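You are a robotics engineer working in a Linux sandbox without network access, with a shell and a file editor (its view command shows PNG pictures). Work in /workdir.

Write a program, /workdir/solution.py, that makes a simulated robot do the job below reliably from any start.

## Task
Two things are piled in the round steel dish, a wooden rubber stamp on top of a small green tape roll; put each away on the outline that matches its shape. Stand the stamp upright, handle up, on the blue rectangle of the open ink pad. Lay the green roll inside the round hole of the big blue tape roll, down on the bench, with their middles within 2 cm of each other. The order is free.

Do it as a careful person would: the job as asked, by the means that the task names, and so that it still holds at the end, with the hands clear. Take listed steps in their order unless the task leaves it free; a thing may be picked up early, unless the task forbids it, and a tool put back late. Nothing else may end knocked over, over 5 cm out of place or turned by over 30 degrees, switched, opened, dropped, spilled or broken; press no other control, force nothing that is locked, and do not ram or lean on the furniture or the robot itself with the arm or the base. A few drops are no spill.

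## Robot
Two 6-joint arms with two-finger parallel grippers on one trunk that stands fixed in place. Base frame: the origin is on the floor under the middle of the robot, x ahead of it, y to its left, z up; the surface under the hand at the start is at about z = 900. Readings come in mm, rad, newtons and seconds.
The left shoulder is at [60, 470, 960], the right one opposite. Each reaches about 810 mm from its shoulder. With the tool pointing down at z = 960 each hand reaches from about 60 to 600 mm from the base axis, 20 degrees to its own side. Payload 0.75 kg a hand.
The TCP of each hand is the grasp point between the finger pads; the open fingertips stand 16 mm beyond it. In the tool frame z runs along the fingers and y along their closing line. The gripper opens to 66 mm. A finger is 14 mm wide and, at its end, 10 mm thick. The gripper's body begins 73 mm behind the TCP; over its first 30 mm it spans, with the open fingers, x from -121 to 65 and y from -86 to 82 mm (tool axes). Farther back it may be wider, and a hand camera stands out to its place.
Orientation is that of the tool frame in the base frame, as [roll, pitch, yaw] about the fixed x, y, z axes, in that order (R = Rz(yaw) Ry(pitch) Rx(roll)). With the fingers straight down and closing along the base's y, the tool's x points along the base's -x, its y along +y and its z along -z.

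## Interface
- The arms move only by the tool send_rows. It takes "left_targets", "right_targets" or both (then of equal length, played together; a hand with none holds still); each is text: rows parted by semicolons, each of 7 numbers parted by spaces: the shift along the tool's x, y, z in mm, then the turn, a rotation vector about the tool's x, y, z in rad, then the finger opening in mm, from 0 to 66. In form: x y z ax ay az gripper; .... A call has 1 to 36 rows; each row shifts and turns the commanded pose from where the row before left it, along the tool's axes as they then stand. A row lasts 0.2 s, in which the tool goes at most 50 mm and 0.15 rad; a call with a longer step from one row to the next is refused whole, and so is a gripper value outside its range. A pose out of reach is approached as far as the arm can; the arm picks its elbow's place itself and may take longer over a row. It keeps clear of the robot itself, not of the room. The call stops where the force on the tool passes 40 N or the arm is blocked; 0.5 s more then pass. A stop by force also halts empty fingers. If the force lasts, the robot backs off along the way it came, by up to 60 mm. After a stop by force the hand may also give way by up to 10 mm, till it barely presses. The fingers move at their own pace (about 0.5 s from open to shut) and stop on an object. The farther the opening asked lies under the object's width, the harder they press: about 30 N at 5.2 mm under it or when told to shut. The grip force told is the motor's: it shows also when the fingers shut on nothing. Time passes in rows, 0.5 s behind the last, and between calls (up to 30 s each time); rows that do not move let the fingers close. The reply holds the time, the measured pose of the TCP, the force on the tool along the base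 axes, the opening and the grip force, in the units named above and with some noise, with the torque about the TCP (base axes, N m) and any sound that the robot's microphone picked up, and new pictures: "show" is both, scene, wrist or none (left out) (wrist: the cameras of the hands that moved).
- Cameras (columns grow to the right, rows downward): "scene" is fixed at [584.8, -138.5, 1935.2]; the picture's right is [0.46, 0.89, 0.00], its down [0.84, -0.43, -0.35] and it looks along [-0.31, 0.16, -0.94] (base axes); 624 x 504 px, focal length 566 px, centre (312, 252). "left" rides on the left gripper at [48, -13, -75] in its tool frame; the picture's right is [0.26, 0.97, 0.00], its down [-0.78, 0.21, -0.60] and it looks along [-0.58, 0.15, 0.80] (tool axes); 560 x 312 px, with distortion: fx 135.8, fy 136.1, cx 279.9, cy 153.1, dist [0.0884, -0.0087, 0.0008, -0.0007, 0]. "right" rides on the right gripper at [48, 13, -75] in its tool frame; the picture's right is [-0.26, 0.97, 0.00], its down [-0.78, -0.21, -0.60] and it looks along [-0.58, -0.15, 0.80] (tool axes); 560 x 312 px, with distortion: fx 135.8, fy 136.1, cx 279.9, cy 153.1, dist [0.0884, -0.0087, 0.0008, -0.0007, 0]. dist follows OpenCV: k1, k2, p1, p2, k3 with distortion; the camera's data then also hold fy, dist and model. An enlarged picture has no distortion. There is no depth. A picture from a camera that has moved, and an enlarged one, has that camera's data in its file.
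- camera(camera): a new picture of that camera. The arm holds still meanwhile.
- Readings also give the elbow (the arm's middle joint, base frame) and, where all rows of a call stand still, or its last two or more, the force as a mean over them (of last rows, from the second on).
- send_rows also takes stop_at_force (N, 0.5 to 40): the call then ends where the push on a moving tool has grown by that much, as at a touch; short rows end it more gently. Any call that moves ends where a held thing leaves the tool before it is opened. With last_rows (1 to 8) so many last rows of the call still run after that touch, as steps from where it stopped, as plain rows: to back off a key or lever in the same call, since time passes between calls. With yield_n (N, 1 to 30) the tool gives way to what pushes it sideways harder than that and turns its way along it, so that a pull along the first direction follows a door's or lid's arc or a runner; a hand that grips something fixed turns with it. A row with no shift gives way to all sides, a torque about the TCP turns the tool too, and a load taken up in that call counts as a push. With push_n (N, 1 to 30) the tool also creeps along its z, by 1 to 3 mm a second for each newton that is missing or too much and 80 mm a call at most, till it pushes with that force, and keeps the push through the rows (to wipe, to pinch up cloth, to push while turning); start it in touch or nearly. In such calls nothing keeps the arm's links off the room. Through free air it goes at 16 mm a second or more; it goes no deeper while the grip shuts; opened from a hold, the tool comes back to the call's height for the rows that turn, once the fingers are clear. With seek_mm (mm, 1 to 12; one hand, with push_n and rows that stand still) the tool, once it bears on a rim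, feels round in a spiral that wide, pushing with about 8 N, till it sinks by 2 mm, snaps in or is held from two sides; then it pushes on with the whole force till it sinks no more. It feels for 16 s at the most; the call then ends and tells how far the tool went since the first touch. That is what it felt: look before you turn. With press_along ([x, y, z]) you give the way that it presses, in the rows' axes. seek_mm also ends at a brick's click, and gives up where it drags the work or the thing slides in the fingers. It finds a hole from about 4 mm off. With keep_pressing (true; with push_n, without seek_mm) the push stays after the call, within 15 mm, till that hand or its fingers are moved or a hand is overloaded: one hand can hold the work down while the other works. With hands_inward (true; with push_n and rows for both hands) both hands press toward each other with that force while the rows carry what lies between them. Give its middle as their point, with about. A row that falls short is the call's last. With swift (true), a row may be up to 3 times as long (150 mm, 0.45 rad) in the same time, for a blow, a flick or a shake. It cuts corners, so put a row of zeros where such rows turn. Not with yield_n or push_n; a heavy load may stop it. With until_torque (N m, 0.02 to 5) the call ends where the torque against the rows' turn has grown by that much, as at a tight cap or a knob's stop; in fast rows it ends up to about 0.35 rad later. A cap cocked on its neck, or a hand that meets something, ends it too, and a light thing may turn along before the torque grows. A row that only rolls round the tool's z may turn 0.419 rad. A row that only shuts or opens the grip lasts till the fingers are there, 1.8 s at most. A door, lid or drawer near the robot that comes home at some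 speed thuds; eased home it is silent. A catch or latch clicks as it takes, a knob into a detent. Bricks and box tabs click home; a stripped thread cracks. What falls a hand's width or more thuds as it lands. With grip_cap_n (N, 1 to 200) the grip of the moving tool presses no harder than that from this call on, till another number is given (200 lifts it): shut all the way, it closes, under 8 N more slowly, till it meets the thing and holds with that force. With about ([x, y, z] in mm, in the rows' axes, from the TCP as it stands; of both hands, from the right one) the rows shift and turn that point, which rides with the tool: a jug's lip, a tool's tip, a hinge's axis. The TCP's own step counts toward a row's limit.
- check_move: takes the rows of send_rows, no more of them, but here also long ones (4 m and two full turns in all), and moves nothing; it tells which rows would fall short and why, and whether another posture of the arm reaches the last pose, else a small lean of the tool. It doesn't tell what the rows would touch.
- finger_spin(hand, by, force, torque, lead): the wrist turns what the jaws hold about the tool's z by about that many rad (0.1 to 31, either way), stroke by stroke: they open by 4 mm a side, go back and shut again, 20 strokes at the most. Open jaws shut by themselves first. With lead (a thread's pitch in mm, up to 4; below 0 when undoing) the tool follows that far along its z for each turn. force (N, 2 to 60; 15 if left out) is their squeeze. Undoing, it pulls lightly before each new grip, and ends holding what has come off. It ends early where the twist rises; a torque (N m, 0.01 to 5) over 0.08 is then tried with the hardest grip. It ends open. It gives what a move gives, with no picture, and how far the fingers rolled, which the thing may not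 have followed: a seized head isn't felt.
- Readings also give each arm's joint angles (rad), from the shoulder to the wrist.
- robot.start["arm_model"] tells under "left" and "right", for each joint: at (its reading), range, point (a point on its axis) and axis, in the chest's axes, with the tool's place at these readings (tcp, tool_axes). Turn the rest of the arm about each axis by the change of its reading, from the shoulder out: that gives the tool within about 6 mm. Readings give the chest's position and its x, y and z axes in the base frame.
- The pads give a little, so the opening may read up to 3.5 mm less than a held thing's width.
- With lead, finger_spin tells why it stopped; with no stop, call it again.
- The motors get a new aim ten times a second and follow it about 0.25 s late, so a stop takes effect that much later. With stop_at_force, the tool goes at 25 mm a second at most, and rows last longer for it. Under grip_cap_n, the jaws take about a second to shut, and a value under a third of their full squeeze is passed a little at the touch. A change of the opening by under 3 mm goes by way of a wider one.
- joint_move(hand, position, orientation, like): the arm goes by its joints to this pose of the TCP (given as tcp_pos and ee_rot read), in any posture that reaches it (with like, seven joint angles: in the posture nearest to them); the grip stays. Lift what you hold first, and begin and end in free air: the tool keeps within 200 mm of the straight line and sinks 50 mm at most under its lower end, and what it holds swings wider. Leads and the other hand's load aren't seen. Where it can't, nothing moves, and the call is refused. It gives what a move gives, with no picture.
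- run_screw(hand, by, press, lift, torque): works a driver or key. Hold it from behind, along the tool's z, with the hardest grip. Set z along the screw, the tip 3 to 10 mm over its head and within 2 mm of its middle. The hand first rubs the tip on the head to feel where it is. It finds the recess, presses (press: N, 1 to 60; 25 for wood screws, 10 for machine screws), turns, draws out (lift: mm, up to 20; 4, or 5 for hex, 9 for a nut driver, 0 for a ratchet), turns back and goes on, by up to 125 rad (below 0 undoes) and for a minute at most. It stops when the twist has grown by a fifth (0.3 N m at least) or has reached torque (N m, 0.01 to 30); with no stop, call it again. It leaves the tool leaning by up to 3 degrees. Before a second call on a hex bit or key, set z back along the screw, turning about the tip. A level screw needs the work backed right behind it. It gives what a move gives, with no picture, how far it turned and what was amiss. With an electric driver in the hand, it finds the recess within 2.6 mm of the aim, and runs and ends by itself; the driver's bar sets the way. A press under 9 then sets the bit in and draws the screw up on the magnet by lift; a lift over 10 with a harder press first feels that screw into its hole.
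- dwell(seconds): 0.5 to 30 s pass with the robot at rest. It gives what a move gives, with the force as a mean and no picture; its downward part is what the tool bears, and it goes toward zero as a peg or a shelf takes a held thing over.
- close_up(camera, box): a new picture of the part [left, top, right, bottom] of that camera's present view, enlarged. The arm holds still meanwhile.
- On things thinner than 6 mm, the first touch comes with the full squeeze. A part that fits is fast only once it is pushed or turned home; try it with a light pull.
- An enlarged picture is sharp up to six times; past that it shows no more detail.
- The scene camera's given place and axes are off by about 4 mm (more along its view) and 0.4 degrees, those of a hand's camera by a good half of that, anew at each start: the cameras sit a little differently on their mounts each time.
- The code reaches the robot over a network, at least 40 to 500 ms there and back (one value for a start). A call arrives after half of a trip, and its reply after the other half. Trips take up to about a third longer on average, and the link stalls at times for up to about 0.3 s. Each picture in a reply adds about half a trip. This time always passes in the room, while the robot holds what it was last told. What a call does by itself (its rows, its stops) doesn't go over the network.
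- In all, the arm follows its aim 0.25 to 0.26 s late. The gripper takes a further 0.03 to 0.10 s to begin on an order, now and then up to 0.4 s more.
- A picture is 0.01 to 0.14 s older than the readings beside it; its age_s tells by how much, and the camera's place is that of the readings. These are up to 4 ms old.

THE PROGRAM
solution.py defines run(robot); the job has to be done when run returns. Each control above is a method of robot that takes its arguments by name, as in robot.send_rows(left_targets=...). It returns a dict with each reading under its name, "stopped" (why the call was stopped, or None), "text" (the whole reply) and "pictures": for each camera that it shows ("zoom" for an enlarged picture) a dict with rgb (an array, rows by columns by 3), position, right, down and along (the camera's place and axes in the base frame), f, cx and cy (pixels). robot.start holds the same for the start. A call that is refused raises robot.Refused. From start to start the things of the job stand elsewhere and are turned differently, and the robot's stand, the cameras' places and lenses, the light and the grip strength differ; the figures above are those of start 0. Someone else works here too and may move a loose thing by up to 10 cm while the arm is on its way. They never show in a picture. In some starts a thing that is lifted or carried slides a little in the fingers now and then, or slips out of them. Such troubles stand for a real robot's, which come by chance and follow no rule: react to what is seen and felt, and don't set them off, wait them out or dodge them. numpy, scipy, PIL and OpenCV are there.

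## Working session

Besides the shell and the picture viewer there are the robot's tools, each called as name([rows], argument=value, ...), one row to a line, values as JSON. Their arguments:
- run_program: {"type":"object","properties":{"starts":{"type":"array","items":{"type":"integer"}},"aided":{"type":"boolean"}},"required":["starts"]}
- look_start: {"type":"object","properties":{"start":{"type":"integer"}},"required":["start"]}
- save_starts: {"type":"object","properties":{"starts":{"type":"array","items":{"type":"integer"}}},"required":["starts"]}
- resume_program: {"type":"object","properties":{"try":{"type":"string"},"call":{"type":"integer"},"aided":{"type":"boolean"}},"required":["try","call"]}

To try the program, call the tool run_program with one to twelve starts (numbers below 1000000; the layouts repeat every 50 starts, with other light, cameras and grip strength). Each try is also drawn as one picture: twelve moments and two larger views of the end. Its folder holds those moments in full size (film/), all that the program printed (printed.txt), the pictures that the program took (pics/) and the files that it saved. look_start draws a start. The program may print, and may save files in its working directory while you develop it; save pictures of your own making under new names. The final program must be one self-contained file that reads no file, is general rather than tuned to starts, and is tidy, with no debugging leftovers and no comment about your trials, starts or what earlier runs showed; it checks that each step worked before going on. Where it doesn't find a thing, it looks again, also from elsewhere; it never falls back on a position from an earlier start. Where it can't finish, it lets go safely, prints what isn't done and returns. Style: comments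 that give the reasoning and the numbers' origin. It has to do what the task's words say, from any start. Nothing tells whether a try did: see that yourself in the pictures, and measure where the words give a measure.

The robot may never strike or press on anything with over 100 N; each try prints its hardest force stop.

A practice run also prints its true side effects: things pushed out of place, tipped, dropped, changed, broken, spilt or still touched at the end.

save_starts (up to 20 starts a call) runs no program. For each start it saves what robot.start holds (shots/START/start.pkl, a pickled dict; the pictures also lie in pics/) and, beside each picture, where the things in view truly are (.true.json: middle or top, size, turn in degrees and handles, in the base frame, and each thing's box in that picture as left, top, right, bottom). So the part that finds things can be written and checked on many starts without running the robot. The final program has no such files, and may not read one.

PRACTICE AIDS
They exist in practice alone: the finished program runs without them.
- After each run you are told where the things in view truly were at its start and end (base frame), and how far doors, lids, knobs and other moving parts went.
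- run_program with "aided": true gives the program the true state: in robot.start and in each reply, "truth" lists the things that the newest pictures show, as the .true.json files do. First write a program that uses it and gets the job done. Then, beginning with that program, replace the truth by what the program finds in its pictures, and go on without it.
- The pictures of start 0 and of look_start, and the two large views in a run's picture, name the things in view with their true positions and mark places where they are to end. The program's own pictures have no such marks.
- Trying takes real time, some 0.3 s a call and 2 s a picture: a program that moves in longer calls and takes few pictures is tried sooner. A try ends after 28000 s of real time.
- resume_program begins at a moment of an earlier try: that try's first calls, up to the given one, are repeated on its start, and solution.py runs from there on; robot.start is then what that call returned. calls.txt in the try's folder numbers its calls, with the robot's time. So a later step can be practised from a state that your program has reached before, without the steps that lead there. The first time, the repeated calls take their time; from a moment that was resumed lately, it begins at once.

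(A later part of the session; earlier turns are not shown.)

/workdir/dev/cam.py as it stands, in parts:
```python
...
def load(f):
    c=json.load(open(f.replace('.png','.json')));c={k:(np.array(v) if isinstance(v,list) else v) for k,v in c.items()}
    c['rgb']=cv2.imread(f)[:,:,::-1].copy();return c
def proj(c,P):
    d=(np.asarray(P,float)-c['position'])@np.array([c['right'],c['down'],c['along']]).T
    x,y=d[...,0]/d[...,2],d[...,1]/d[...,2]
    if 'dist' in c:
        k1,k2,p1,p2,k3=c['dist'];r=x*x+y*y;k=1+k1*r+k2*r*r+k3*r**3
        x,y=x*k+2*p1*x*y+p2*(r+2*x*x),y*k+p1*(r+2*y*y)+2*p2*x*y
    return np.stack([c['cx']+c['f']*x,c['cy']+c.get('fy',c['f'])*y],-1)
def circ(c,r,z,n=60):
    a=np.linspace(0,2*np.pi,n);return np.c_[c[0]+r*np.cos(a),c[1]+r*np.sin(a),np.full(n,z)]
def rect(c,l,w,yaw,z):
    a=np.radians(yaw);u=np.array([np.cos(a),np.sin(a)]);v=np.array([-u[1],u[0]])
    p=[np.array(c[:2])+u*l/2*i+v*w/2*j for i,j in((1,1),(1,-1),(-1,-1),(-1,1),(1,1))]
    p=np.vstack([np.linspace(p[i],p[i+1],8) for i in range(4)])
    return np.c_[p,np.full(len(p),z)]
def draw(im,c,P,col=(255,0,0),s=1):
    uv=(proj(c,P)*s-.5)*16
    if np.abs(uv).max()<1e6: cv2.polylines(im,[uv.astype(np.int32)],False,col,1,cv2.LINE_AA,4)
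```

```bash
cd /workdir; cat > dev/p1_motion.py <<'E'
import numpy as np
import cv2
from scipy import ndimage
from scipy.spatial.transform import Rotation

UP = np.array([0.0, 0.0, 1.0])


def turn(vector):
    return Rotation.from_rotvec(vector).as_matrix()


def rotvec(matrix):
    return Rotation.from_matrix(matrix).as_rotvec()


def rot_z(a):
    c, s = np.cos(a), np.sin(a)
    return np.array([[c, -s, 0], [s, c, 0], [0, 0, 1.0]])


def rot_y(a):
    c, s = np.cos(a), np.sin(a)
    return np.array([[c, 0, s], [0, 1.0, 0], [-s, 0, c]])


def attitude(heading, lean):
    return rot_z(heading) @ rot_y(np.pi - lean)


SHOULDER = {"left": np.array([60, 470, 960.0]), "right": np.array([60, -470, 960.0])}
UPPER_ARM, UPPER_BEND, FOREARM, HAND = np.hypot(59.5, 300), np.arctan2(59.5, 300), 300.0, 199.8
SLACK = np.array([0.0036, 0.019, 0.0095, 0.0034, 0.0055, 0.0034])


def forward(side, q):
    upper = rot_z(q[0]) @ rot_y(q[1])
    fore = upper @ rot_y(q[2])
    tool = fore @ rot_z(q[3]) @ rot_y(q[4]) @ rot_z(q[5])
    return SHOULDER[side] + upper @ [59.5, 0, 300] + FOREARM * fore[:, 2] + HAND * tool[:, 2], tool


def inverse(side, p, R):
    w = p - HAND * R[:, 2] - SHOULDER[side]
    bend = np.arccos(np.clip((w @ w - UPPER_ARM**2 - FOREARM**2) / (2 * UPPER_ARM * FOREARM), -1, 1))
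    waist = np.arctan2(w[1], w[0])
    shoulder = (np.arctan2(np.hypot(w[0], w[1]), w[2]) - UPPER_BEND
                - np.arctan2(FOREARM * np.sin(bend), UPPER_ARM + FOREARM * np.cos(bend)))
    M = (rot_z(waist) @ rot_y(shoulder + bend + UPPER_BEND)).T @ R
    return np.array([waist, shoulder, bend + UPPER_BEND, np.arctan2(M[1, 2], M[0, 2]),
                     np.arccos(np.clip(M[2, 2], -1, 1)), np.arctan2(M[2, 1], -M[2, 0])])


def margin(side, p, R):
    q = inverse(side, p, R)
    return min(q[2] - 0.6, 2.5 - q[2], 2.12 - q[4], q[4] - 0.4, 1.15 - q[1], 1.3 - abs(q[3]), 2.8 - abs(q[5]))


class Arm:
    def __init__(self, robot, side):
        self.robot, self.side, self.opening = robot, side, 66.0
        self.read(robot.start)
        self.rebase()

    def read(self, reply):
        self.reply = reply
        self.p = np.array(reply[self.side + "_tcp_pos"], float)
        self.R = Rotation.from_euler("xyz", reply[self.side + "_ee_rot"]).as_matrix()
        self.q = inverse(self.side, self.p, self.R)
        self.width = reply[self.side + "_width"]
        self.squeeze = reply[self.side + "_gripper_force"]

    def rebase(self):
        self.offset = np.array([0, -0.009, -0.006, 0, 0.003, 0])
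        self.play = np.zeros(6)
        self.aim = forward(self.side, self.q + self.offset)

    def move(self, p, R, step=30.0, opening=None, learn=True, **options):
        if opening is not None:
            self.opening = opening
        goal = inverse(self.side, p, R)
        swing = rotvec(self.R.T @ R)
        count = int(np.clip(np.ceil(max(np.linalg.norm(p - self.p) / step, np.linalg.norm(swing) / 0.12)), 1, 34))
        rows, q, play, (at, axes) = [], self.q, self.play, self.aim
        for k in np.arange(1, count + 1) / count:
            ahead = inverse(self.side, self.p + k * (p - self.p), self.R @ turn(k * swing))
            play = np.clip(play + (ahead - q) * SLACK / 0.002, -SLACK, SLACK)
            to, to_axes = forward(self.side, ahead + self.offset + play)
            shift, twist = axes.T @ (to - at), rotvec(axes.T @ to_axes)
            parts = int(np.ceil(max(np.linalg.norm(shift) / 49, np.linalg.norm(twist) / 0.149, 1e-6)))
            for i in range(parts):
                rows.append([*(turn(-twist * i / parts) @ shift / parts), *(twist / parts), self.opening])
            q, at, axes = ahead, to, to_axes
        self.send(rows, **options)
        if self.reply["stopped"] or "out of reach" in self.reply["text"]:
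            self.rebase()
            return False
        self.aim, self.play = (at, axes), play
        if learn:
            self.offset += 0.6 * (goal - self.q)
        return True

    def send(self, rows, **options):
        text = "; ".join(" ".join(f"{v:.5f}" for v in row) for row in rows)
        self.read(self.robot.send_rows(**{self.side + "_targets": text}, **options))

    def grip(self, opening, **options):
        self.opening = opening
        self.send([[0] * 6 + [opening]], **options)
E
cat > dev/rec.py <<'E'

import pickle, builtins, traceback
np.set_printoptions(precision=1, suppress=True, linewidth=220)
_F = open('dev.txt', 'w')
def dbg(*a):
    builtins.print(*a, file=_F, flush=True)
class Rec:
    def __init__(s, r):
        s._r = r; s.start = r.start; s.Refused = r.Refused; s.log = [('start', {}, r.start)]
    def __getattr__(s, n):
        def f(**k):
            o = getattr(s._r, n)(**k); s.log.append((n, k, o)); i = len(s.log) - 1
            if n == 'send_rows':
                for h in ('left', 'right'):
                    if h + '_targets' in k:
                        dbg(f'#{i}', h[0], 't', o['clock'], 'rows', k[h + '_targets'].count(';') + 1, 'p', o[h + '_tcp_pos'], 'F', np.int32(o[h + '_ft_force']), 'w', o[h + '_width'], o[h + '_gripper_force'], o['stopped'] or '', *[l for l in o['text'].split('\n') if not any(l.startswith(x) for x in ('clock', 'left_', 'right_', 'chest', 'left joints', 'right joints'))])
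            else:
                dbg(f'#{i}', n, k)
            for t in o.get('truth') or []:
                if t['name'] in WATCH and s.seen.get((t['name'], 'top' in t)) != (v := (t.get('centre', t.get('top')), t['yaw'], t.get('tilt'))):
                    s.seen[t['name'], 'top' in t] = v; dbg('      TRUE', t['name'], *v)
            return o
        return f
    seen = {}
WATCH = ('rubber stamp', 'insulating tape', 'steel sample dish', 'masking tape', 'ink pad')
_run = run
def run(robot):
    r = Rec(robot)
    try: _run(r)
    except BaseException: dbg(traceback.format_exc()); raise
    finally: pickle.dump(r.log, open('log.pkl', 'wb'))
E
cat > dev/e2.py <<'E'
def thing(r,n,k='centre'):
    return [t for t in r['truth'] if t['name']==n and k in t][0]
def box_at(robot,p,size):
    c=robot.start['pictures']['scene'];d=np.array(p)-c['position'];z=d@c['along']
    u=c['cx']+c['f']*(d@c['right'])/z;v=c['cy']+c['f']*(d@c['down'])/z;h=c['f']*size/z
    return [int(max(0,u-h*1.24)),int(max(0,v-h)),int(min(624,u+h*1.24)),int(min(504,v+h))]
def run(robot):
    R=Arm(robot,'right');L=Arm(robot,'left')
    st=np.array(thing(robot.start,'rubber stamp')['centre']);pad=thing(robot.start,'ink pad','top');bl=np.array(thing(robot.start,'masking tape')['centre'])
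    def go(A,p,Q,**k):
        p=np.array(p,float);A.move(p,Q,**k);dbg('    err',A.p-p,np.degrees(rotvec(A.R@Q.T)),'margin %.2f'%margin(A.side,p,Q))
    def side(p,s=70): robot.close_up(camera='scene',box=box_at(robot,p,s))
    def plan(A,p):
        az=np.arctan2(*(p-SHOULDER[A.side])[1::-1])
        for lean in np.radians(np.arange(15,50,2.5)):
            Q=attitude(az,lean)
            if min(margin(A.side,p,Q),margin(A.side,p+60*UP,Q))>0: break
        dbg('lean',np.degrees(lean));return az,lean,Q
    go(L,[280,400,1160],attitude(0,0))
    k=np.array([*st[:2],984.]);az,lean,Q=plan(R,k)
    go(R,k-110*Q[:,2],Q,show='wrist')
    robot.close_up(camera='right',box=[130,60,430,230])
    go(R,k-55*Q[:,2],Q,show='wrist')
    go(R,k,Q,step=15,show='wrist');side(k)
    R.grip(0,show='wrist');side(k)
    go(R,k+50*UP,Q,step=15,show='wrist');side(R.p)
    d=(np.radians(pad['yaw']+90)+np.pi/2)%np.pi-np.pi/2
    Q=rot_z(d)@Q;t=np.array([*pad['top'][:2],972.])
    go(R,t+60*UP,Q,show='wrist')
    go(R,t+20*UP,Q,show='wrist',step=15)
    for z in (8,2,-4,-10): go(R,t+z*UP,Q,step=6,learn=False,show='wrist')
    R.grip(66,show='wrist')
    go(R,R.p-80*Q[:,2],Q,show='wrist')
    go(R,[280,-400,1160],attitude(0,0),show='scene')
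    k=np.array([*st[:2],926.]);az,lean,Q=plan(L,k)
    go(L,k-150*Q[:,2],Q,show='wrist')
    go(L,k-90*Q[:,2],Q,show='wrist')
    go(L,k-40*Q[:,2],Q,show='wrist')
    robot.close_up(camera='left',box=[130,20,430,190])
    L.grip(2,show='wrist');side(k)
    go(L,k-20*Q[:,2],Q,show='wrist',step=10)
    go(L,k-4*Q[:,2],Q,show='wrist',step=8,learn=False);side(k)
    L.grip(45,show='wrist');side(k)
    go(L,k+20*UP,Q,show='wrist',step=10);side(k)
    go(L,k+70*UP,Q,show='wrist',step=15);side(L.p)
    Q=attitude(0,lean);t=np.array([*bl[:2],923.])
    go(L,t+70*UP,Q,show='wrist')
    go(L,t+35*UP,Q,show='wrist',step=15)
    for z in (15,5,0,-5): go(L,t+z*UP,Q,step=6,learn=False,show='wrist')
    L.grip(2,show='wrist')
    go(L,L.p-80*Q[:,2],Q,show='wrist')
    L.grip(66,show='both')
E
cat dev/p1_motion.py dev/e2.py dev/rec.py > solution.py
```

```text
(no output)
```

run_program(starts=[36], aided=true)

```text
start 36: the program ran to its end; ended at 53 s after 43 calls; force stops 0; side effects: none; picture: runs/007_start36/film.png
truly, at the start (base frame, mm): rubber stamp middle [362.0, 0.0, 965.0], turned -90.0 degrees; ink pad top [357.0, -354.0, 914.0], turned 12.0 degrees; insulating tape middle [362.0, 0.0, 916.0], turned -90.0 degrees; white front bench middle [640.0, 185.0, 885.0], turned -90.0 degrees; steel sample dish middle [362.0, 0.0, 925.0], turned -90.0 degrees; masking tape middle [388.0, 246.0, 912.0], turned -90.0 degrees; ink pad middle [350.0, -319.0, 908.0], turned 12.0 degrees; cup lid middle [610.0, -255.0, 1004.0], turned -85.0 degrees; plastic cup middle [587.0, 220.0, 953.0], turned -105.0 degrees; plastic cup middle [610.0, -255.0, 953.0], turned -85.0 degrees
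truly, at the end (base frame, mm): rubber stamp middle [364.0, -359.0, 953.0], turned -169.0 degrees; ink pad top [358.0, -354.0, 914.0], turned 12.0 degrees; insulating tape middle [387.0, 242.0, 909.0], turned -31.0 degrees; white front bench middle [640.0, 185.0, 885.0], turned -90.0 degrees; masking tape middle [388.0, 246.0, 912.0], turned -90.0 degrees; plastic cup middle [587.0, 220.0, 953.0], turned -105.0 degrees; steel sample dish middle [362.0, -1.0, 925.0], turned -89.0 degrees; ink pad middle [350.0, -319.0, 908.0], turned 12.0 degrees; cracked cup middle [672.0, 300.0, 953.0], turned -85.0 degrees; green test key middle [680.0, 400.0, 947.0], slid to -0.0 (shut 0.0, open 3.0); plastic cup middle [605.0, -350.0, 953.0], turned -65.0 degrees; cup lid middle [610.0, -255.0, 1004.0], turned -85.0 degrees; white back key middle [762.0, 135.0, 952.0], slid to -0.0 (shut 0.0, open 3.0); plastic cup middle [610.0, -255.0, 953.0], turned -85.0 degrees
truly, parts that move: yellow reset key slides from 0 (shut) to 3 (open) mm: -0 at the start, -0 to -0 on the way, -0 at the end; blue find part key slides from 0 (shut) to 3 (open) mm: -0 at the start, -0 to -0 on the way, -0 at the end; green belt on key slides from 0 (shut) to 3 (open) mm: -0 at the start, -0 to -0 on the way, -0 at the end; black forward key slides from 0 (shut) to 3 (open) mm: -0 at the start, -0 to -0 on the way, -0 at the end; red belt off key slides from 0 (shut) to 3 (open) mm: -0 at the start, -0 to -0 on the way, -0 at the end; white back key slides from 0 (shut) to 3 (open) mm: -0 at the start, -0 to -0 on the way, -0 at the end; feed handwheel turns from 0 (shut) to 360 (open) degrees: -0 at the start, -0 to -0 on the way, -0 at the end; green test key slides from 0 (shut) to 3 (open) mm: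 -0 at the start, -0 to -0 on the way, -0 at the end
```

```bash
cd /workdir; d=$(ls -d runs/*start36 | tail -1); echo $d; cat $d/dev.txt | cut -c1-200
```

```text
runs/007_start36
#1 l t 2.8 rows 11 p [276.5, 402.9, 1163.1] F [ 8 -3  7] w 66.0 0.1 
      TRUE rubber stamp [362.0, 0.0, 965.0] -90.0 0
      TRUE ink pad [357.0, -354.0, 914.0] 12.0 None
      TRUE insulating tape [362.0, 0.0, 916.0] -90.0 0
      TRUE steel sample dish [362.0, 0.0, 925.0] -90.0 0
      TRUE masking tape [388.0, 246.0, 912.0] -90.0 0
      TRUE ink pad [350.0, -319.0, 908.0] 12.0 0
    err [-3.5  2.9  3.1] [-0.3 -0.4  0.1] margin 0.21
lean 14.999999999999998
#2 r t 5.2 rows 9 p [347.4, -23.5, 1086.2] F [-12 -18  -9] w 65.9 0.1 
    err [ 0.8  0.5 -4.1] [-0.6  0.3 -0.4] margin 0.21
#3 close_up {'camera': 'right', 'box': [130, 60, 430, 230]}
#4 r t 6.3 rows 2 p [353.7, -14.3, 1035.5] F [1 2 6] w 65.9 0.1 
    err [-0.6 -2.3 -1.6] [-0.3  0.2  0.2] margin 0.36
#5 r t 7.7 rows 4 p [363.4, -0.6, 981.5] F [2 2 6] w 65.9 0.1 
    err [ 1.4 -0.6 -2.5] [-0.3  0.2  0.1] margin 0.45
#6 close_up {'camera': 'scene', 'box': [203, 276, 333, 381]}
#7 r t 9.3 rows 1 p [363.0, -0.4, 979.9] F [2 4 9] w 29.3 30.0 
      TRUE rubber stamp [366.0, -2.0, 965.0] -90.0 0
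#8 close_up {'camera': 'scene', 'box': [203, 276, 333, 381]}
#9 r t 10.8 rows 4 p [362.3, 1.7, 1032.8] F [-12 -21  -9] w 29.3 30.3 
      TRUE rubber stamp [366.0, -1.0, 1018.0] -90.0 1
    err [ 0.3  1.7 -1.2] [ 0.1 -0.1 -0. ] margin 0.26
#10 close_up {'camera': 'scene', 'box': [201, 244, 335, 352]}
#11 r t 14.0 rows 12 p [356.0, -353.4, 1033.8] F [10  6  1] w 29.3 30.0 
      TRUE rubber stamp [359.0, -358.0, 1017.0] -168.0 1
    err [-1.   0.6  1.8] [ 0.7 -0.5  0.3] margin 0.55
#12 r t 15.2 rows 3 p [357.3, -354.1, 991.8] F [1 0 6] w 29.3 29.9 
      TRUE rubber stamp [360.0, -359.0, 975.0] -169.0 2
    err [ 0.3 -0.1 -0.2] [-0.1  0.3 -0.1] margin 0.44
#13 r t 16.2 rows 2 p [357.6, -353.1, 979.1] F [ 1 -1  6] w 29.3 29.9 
      TRUE rubber stamp [361.0, -358.0, 962.0] -169.0 2
    err [ 0.6  0.9 -0.9] [-0.1  0.3 -0.1] margin 0.41
#14 r t 17.0 rows 1 p [357.2, -353.0, 974.7] F [1 3 5] w 29.3 29.9 
      TRUE rubber stamp [361.0, -358.0, 958.0] -169.0 2
    err [0.2 1.  0.7] [ 0.1 -0.   0. ] margin 0.40
#15 r t 18.1 rows 2 p [358.4, -353.5, 969.9] F [ 0  0 10] w 29.3 29.9 
      TRUE rubber stamp [362.0, -358.0, 953.0] -169.0 2
    err [1.4 0.5 1.9] [ 0.2 -0.6 -0.3] margin 0.38
#16 r t 19.1 rows 2 p [360.5, -353.3, 969.5] F [ 3  3 23] w 29.3 30.2 
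      TRUE rubber stamp [364.0, -358.0, 953.0] -169.0 2
      TRUE ink pad [358.0, -354.0, 914.0] 12.0 None
    err [3.5 0.7 7.5] [ 0.2 -1.4  0. ] margin 0.37
#17 r t 21.3 rows 1 p [360.7, -353.0, 970.0] F [0 0 0] w 65.7 0.0 
      TRUE rubber stamp [364.0, -359.0, 953.0] -169.0 0
#18 r t 22.7 rows 4 p [340.6, -345.4, 1050.8] F [ 2  0 -7] w 65.7 0.0 
    err [-0.7  0.3  3.5] [ 0.6 -0.8 -0.3] margin 0.57
#19 r t 24.4 rows 5 p [280.2, -400.2, 1158.0] F [ -8   0 -11] w 65.7 0.1 
    err [ 0.2 -0.2 -2. ] [-0.2  0.1  0. ] margin 0.21
lean 14.999999999999998
#20 l t 27.6 rows 13 p [338.4, 31.2, 1062.9] F [-9 16 -8] w 66.0 0.1 
    err [-2.6 -1.5 -8. ] [0.8 0.6 0.1] margin 0.40
#21 l t 28.6 rows 2 p [349.2, 19.5, 1009.2] F [ 0 -3  5] w 66.0 0.0 
    err [-0.2 -0.1 -3.7] [ 0.1  0.  -0.2] margin 0.52
#22 l t 29.6 rows 2 p [357.7, 6.8, 962.1] F [ 1 -1  5] w 66.0 0.0 
    err [ 1.3 -1.9 -2.5] [0.  0.1 0.2] margin 0.58
#23 close_up {'camera': 'left', 'box': [130, 20, 430, 190]}
#24 l t 30.9 rows 1 p [357.9, 6.6, 960.3] F [-2  3  1] w 1.5 0.0 
#25 close_up {'camera': 'scene', 'box': [206, 313, 332, 415]}
#26 l t 32.0 rows 2 p [359.7, 3.4, 944.4] F [ 2 -2  6] w 1.5 0.0 
    err [ 0.5 -1.  -0.9] [0.1 0.1 0.2] margin 0.59
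#27 l t 33.0 rows 2 p [361.4, 0.3, 935.9] F [ 0 -2  9] w 1.5 0.1 
      TRUE insulating tape [362.0, -2.0, 916.0] -90.0 0
    err [-0.  -0.6  6. ] [-0.3 -0.2 -0.3] margin 0.58
#28 close_up {'camera': 'scene', 'box': [206, 313, 332, 415]}
      TRUE insulating tape [362.0, -2.0, 916.0] -91.0 0
#29 l t 38.8 rows 1 p [362.1, -1.4, 936.2] F [ 2 -2 11] w 13.0 0.0 
      TRUE insulating tape [360.0, -7.0, 917.0] -89.0 1
      TRUE steel sample dish [362.0, -1.0, 925.0] -89.0 0
#30 close_up {'camera': 'scene', 'box': [206, 313, 332, 415]}
#31 l t 39.6 rows 1 p [362.3, 0.6, 943.8] F [-10  16  -3] w 12.9 0.1 
      TRUE insulating tape [360.0, -5.0, 924.0] -89.0 2
    err [ 0.3  0.6 -2.2] [ 0.2  0.  -0.1] margin 0.55
#32 close_up {'camera': 'scene', 'box': [206, 313, 332, 415]}
#33 l t 41.1 rows 4 p [363.1, 0.3, 996.3] F [ 0  0 -6] w 12.9 0.1 
      TRUE insulating tape [360.0, -6.0, 977.0] -89.0 2
    err [1.1 0.3 0.3] [ 0.1 -0.   0. ] margin 0.41
#34 close_up {'camera': 'scene', 'box': [202, 268, 333, 374]}
#35 l t 43.6 rows 9 p [386.0, 244.4, 994.9] F [ 11 -10   1] w 12.9 0.2 
      TRUE insulating tape [383.0, 240.0, 973.0] -32.0 3
    err [-2.  -1.6  1.9] [-0.8 -0.6 -0.5] margin 0.70
#36 l t 44.9 rows 3 p [388.6, 244.9, 957.5] F [ 1 -2  5] w 13.2 0.0 
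      TRUE insulating tape [385.0, 241.0, 935.0] -31.0 5
    err [ 0.6 -1.1 -0.5] [0.1 0.5 0.1] margin 0.61
#37 l t 46.4 rows 4 p [388.8, 245.9, 937.7] F [0 0 5] w 13.2 0.0 
      TRUE insulating tape [385.0, 242.0, 915.0] -31.0 4
    err [ 0.8 -0.1 -0.3] [0.1 0.2 0.1] margin 0.55
#38 l t 47.4 rows 2 p [391.2, 244.6, 933.4] F [ 3 -2 14] w 13.2 0.1 
      TRUE insulating tape [388.0, 241.0, 911.0] -31.0 4
    err [ 3.2 -1.4  5.4] [-0.3 -0.6  0.1] margin 0.52
#39 l t 48.4 rows 2 p [392.5, 244.1, 932.5] F [ 3 -2 19] w 13.2 0.1 
      TRUE insulating tape [389.0, 240.0, 910.0] -31.0 2
    err [ 4.5 -1.9  9.5] [-0.7 -1.7 -0.1] margin 0.50
#40 l t 49.6 rows 3 p [393.2, 243.3, 932.0] F [ 3 -2 23] w 13.2 0.0 
      TRUE insulating tape [390.0, 239.0, 910.0] -31.0 1
    err [ 5.2 -2.7 14. ] [-1.1 -2.1 -0.2] margin 0.49
#41 l t 50.6 rows 1 p [388.1, 245.2, 918.5] F [-1  1  3] w 2.4 0.2 
      TRUE insulating tape [389.0, 240.0, 909.0] -31.0 0
#42 l t 51.8 rows 3 p [368.5, 246.2, 1000.2] F [ 1  0 -8] w 2.4 0.0 
      TRUE insulating tape [387.0, 242.0, 909.0] -31.0 0
    err [1.1 1.  4.4] [-0.7 -0.6  0. ] margin 0.65
#43 l t 53.0 rows 1 p [368.0, 245.9, 1002.7] F [ 2  0 -6] w 66.0 0.2 
```

```bash
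cd /workdir; p=runs/007_start36/pics; ls $p | grep png | tr '\n' ' '; python3 - <<'E'
import pickle,cv2,numpy as np
L=pickle.load(open('/workdir/runs/007_start36/log.pkl','rb'))
def m(ids,cols,out,w=560,h=312):
    ims=[]
    for i in ids:
        c=list(L[i][2]['pictures'].values())[0]['rgb'];c=cv2.resize(c,(w,h),interpolation=cv2.INTER_AREA);cv2.putText(c,str(i),(4,16),0,.6,(255,0,0),2);ims.append(c)
    while len(ims)%cols: ims.append(ims[0]*0)
    cv2.imwrite(out,np.vstack([np.hstack(ims[i:i+cols]) for i in range(0,len(ims),cols)])[:,:,::-1])
m([2,3,4,5,9,11,12,17,18,21,22,23,24,27,33,35,36,42],3,'/workdir/dev/m.png')
m([8,10,25,28,30,34],3,'/workdir/dev/m1.png',500,404)
E
```

```text
000_left.png 000_right.png 000_scene.png 002_right.png 004_zoom.png 005_right.png 006_right.png 007_zoom.png 008_right.png 009_zoom.png 010_right.png 012_zoom.png 013_right.png 014_right.png 015_right.png 017_right.png 018_right.png 019_right.png 020_right.png 022_right.png 023_scene.png 024_left.png 025_left.png 026_left.png 028_zoom.png 029_left.png 030_zoom.png 031_left.png 032_left.png 033_zoom.png 034_left.png 036_zoom.png 037_left.png 038_zoom.png 039_left.png 040_zoom.png 041_left.png 042_left.png 044_left.png 045_left.png 046_left.png 047_left.png 048_left.png 050_left.png 051_left.png 051_scene.png 
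```

View /workdir/dev/m.png

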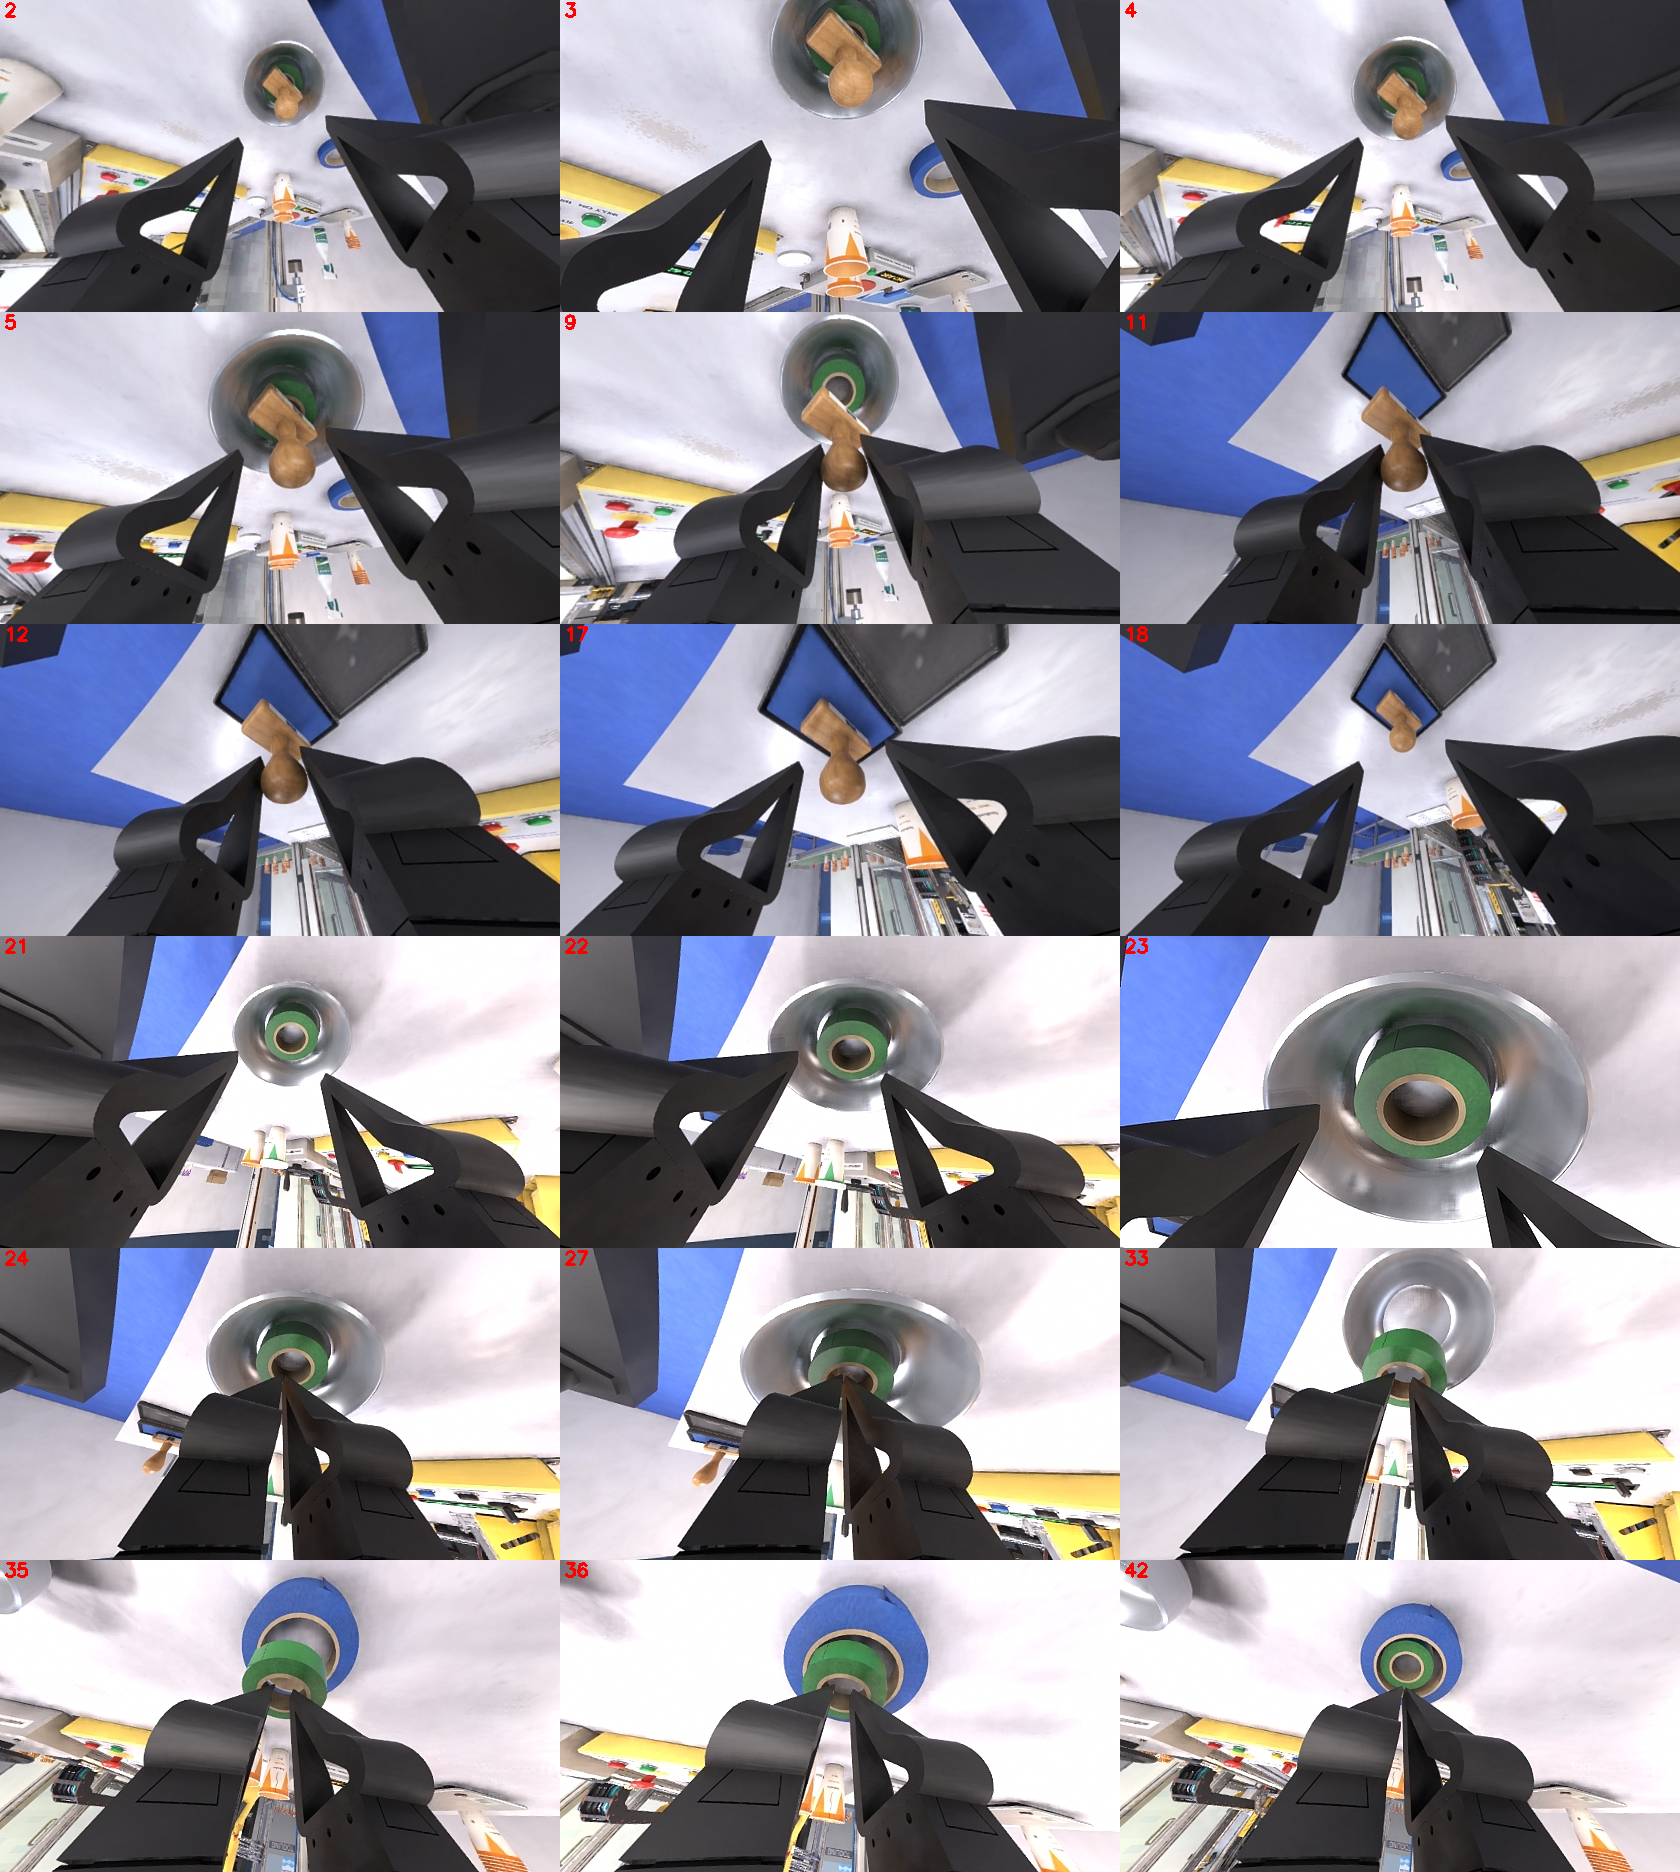

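View /workdir/dev/m1.png

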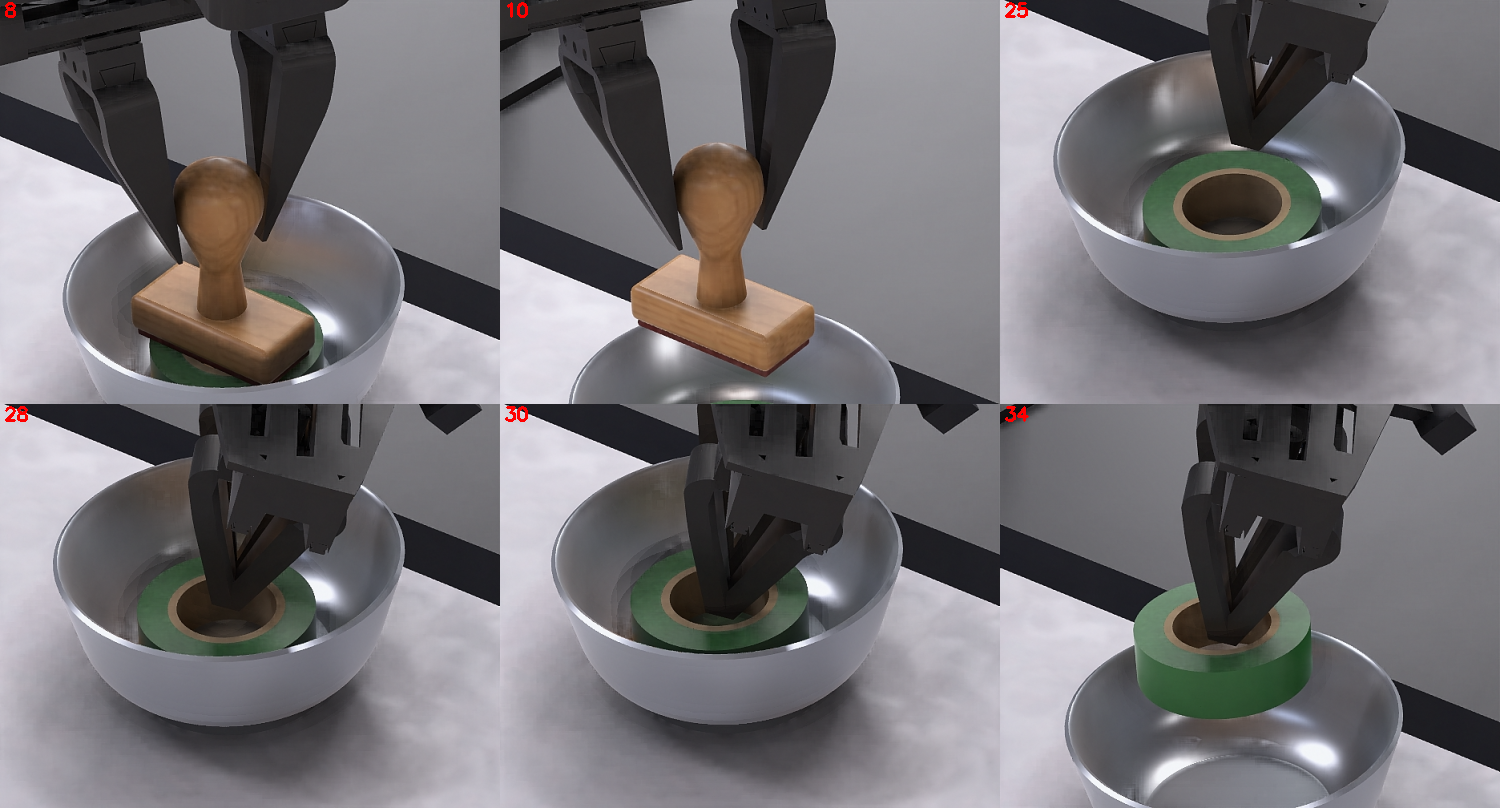

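```bash
cd /workdir; cat > dev/col.py <<'E'
from cam import *
import pickle
np.set_printoptions(precision=2,suppress=True,linewidth=200)
C={k:[] for k in('pad','blue','green','wood','bench')}
for s in range(40):
    c=load(f'/workdir/shots/{s}/pics/000_scene.png');T=json.load(open(f'/workdir/shots/{s}/pics/000_scene.true.json'))['things']
    im=c['rgb'].astype(float)
    for t in T:
        if 'box' not in t: continue
        l,u,r,b=t['box'];p=im[u:b,l:r].reshape(-1,3);R,G,B=p.T
        k={'ink pad':('pad',(B>1.25*R)&(B>60)),'masking tape':('blue',(B>1.25*R)&(B>60)),'insulating tape':('green',(G>1.15*R)&(G>1.1*B)),'rubber stamp':('wood',(R>1.3*B)&(R>G)),'white front bench':('bench',(p.min(1)>120))}.get(t['name'])
        if k and k[1].sum()>10: C[k[0]].append(np.median(p[k[1]],0))
for k,v in C.items():
    v=np.array(v);print(k,len(v),'min',v.min(0),'max',v.max(0),'R/G',np.percentile(v[:,0]/v[:,1],[0,50,100]),'B/G',np.percentile(v[:,2]/v[:,1],[0,50,100]))
L=pickle.load(open('/workdir/runs/007_start36/log.pkl','rb'))
ims=[]
for i,P in((10,[366,-1,979]),(25,[362,0,907])):
    c=L[i][2]['pictures']['zoom'];im=c['rgb'].copy();P=np.array(P,float)
    im=cv2.resize(im,None,fx=1.5,fy=1.5,interpolation=cv2.INTER_CUBIC)
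    if i==10:
        o=proj(c,P+[0,0,63]);print('px/mm',c['f']/((P+[0,0,63]-c['position'])@c['along']))
        sh=np.array([272.5,231.])-o;c['cx']+=sh[0];c['cy']+=sh[1]
        for z in(3,20): draw(im,c,rect(P,62,32,90,P[2]+z),s=1.5)
        for r,z in((8.5,20),(7.3,36),(12,50),(15.7,63),(12.5,73),(6,77.3)): draw(im,c,circ(P,r,P[2]+z),s=1.5,col=(0,0,255))
    else:
        o=proj(c,P+[0,0,19]);sh=np.array([289.5,254.])-o;c['cx']+=sh[0];c['cy']+=sh[1]
        for r in(31,20,17): draw(im,c,circ(P,r,926),s=1.5)
        draw(im,c,circ(P,59,951),s=1.5)
    ims.append(im[150:650,150:750])
cv2.imwrite('/workdir/dev/m.png',np.hstack(ims)[:,:,::-1])
E
cd dev; python3 col.py
```

```text
pad 40 min [ 57.  78. 123.] max [102. 143. 249.] R/G [0.64 0.72 0.79] B/G [1.55 1.66 1.77]
blue 40 min [ 46.  65. 113.] max [112. 142. 227.] R/G [0.62 0.74 0.88] B/G [1.4  1.64 1.78]
green 40 min [35.  50.5 34. ] max [ 81. 105.  81.] R/G [0.6  0.74 0.85] B/G [0.57 0.69 0.82]
wood 40 min [132.  95.  64.] max [243. 187. 134.] R/G [1.19 1.35 1.48] B/G [0.6  0.68 0.73]
bench 40 min [170. 161. 168.] max [255. 255. 255.] R/G [0.92 1.03 1.11] B/G [0.93 1.01 1.07]
px/mm 3.6199463782101127
```

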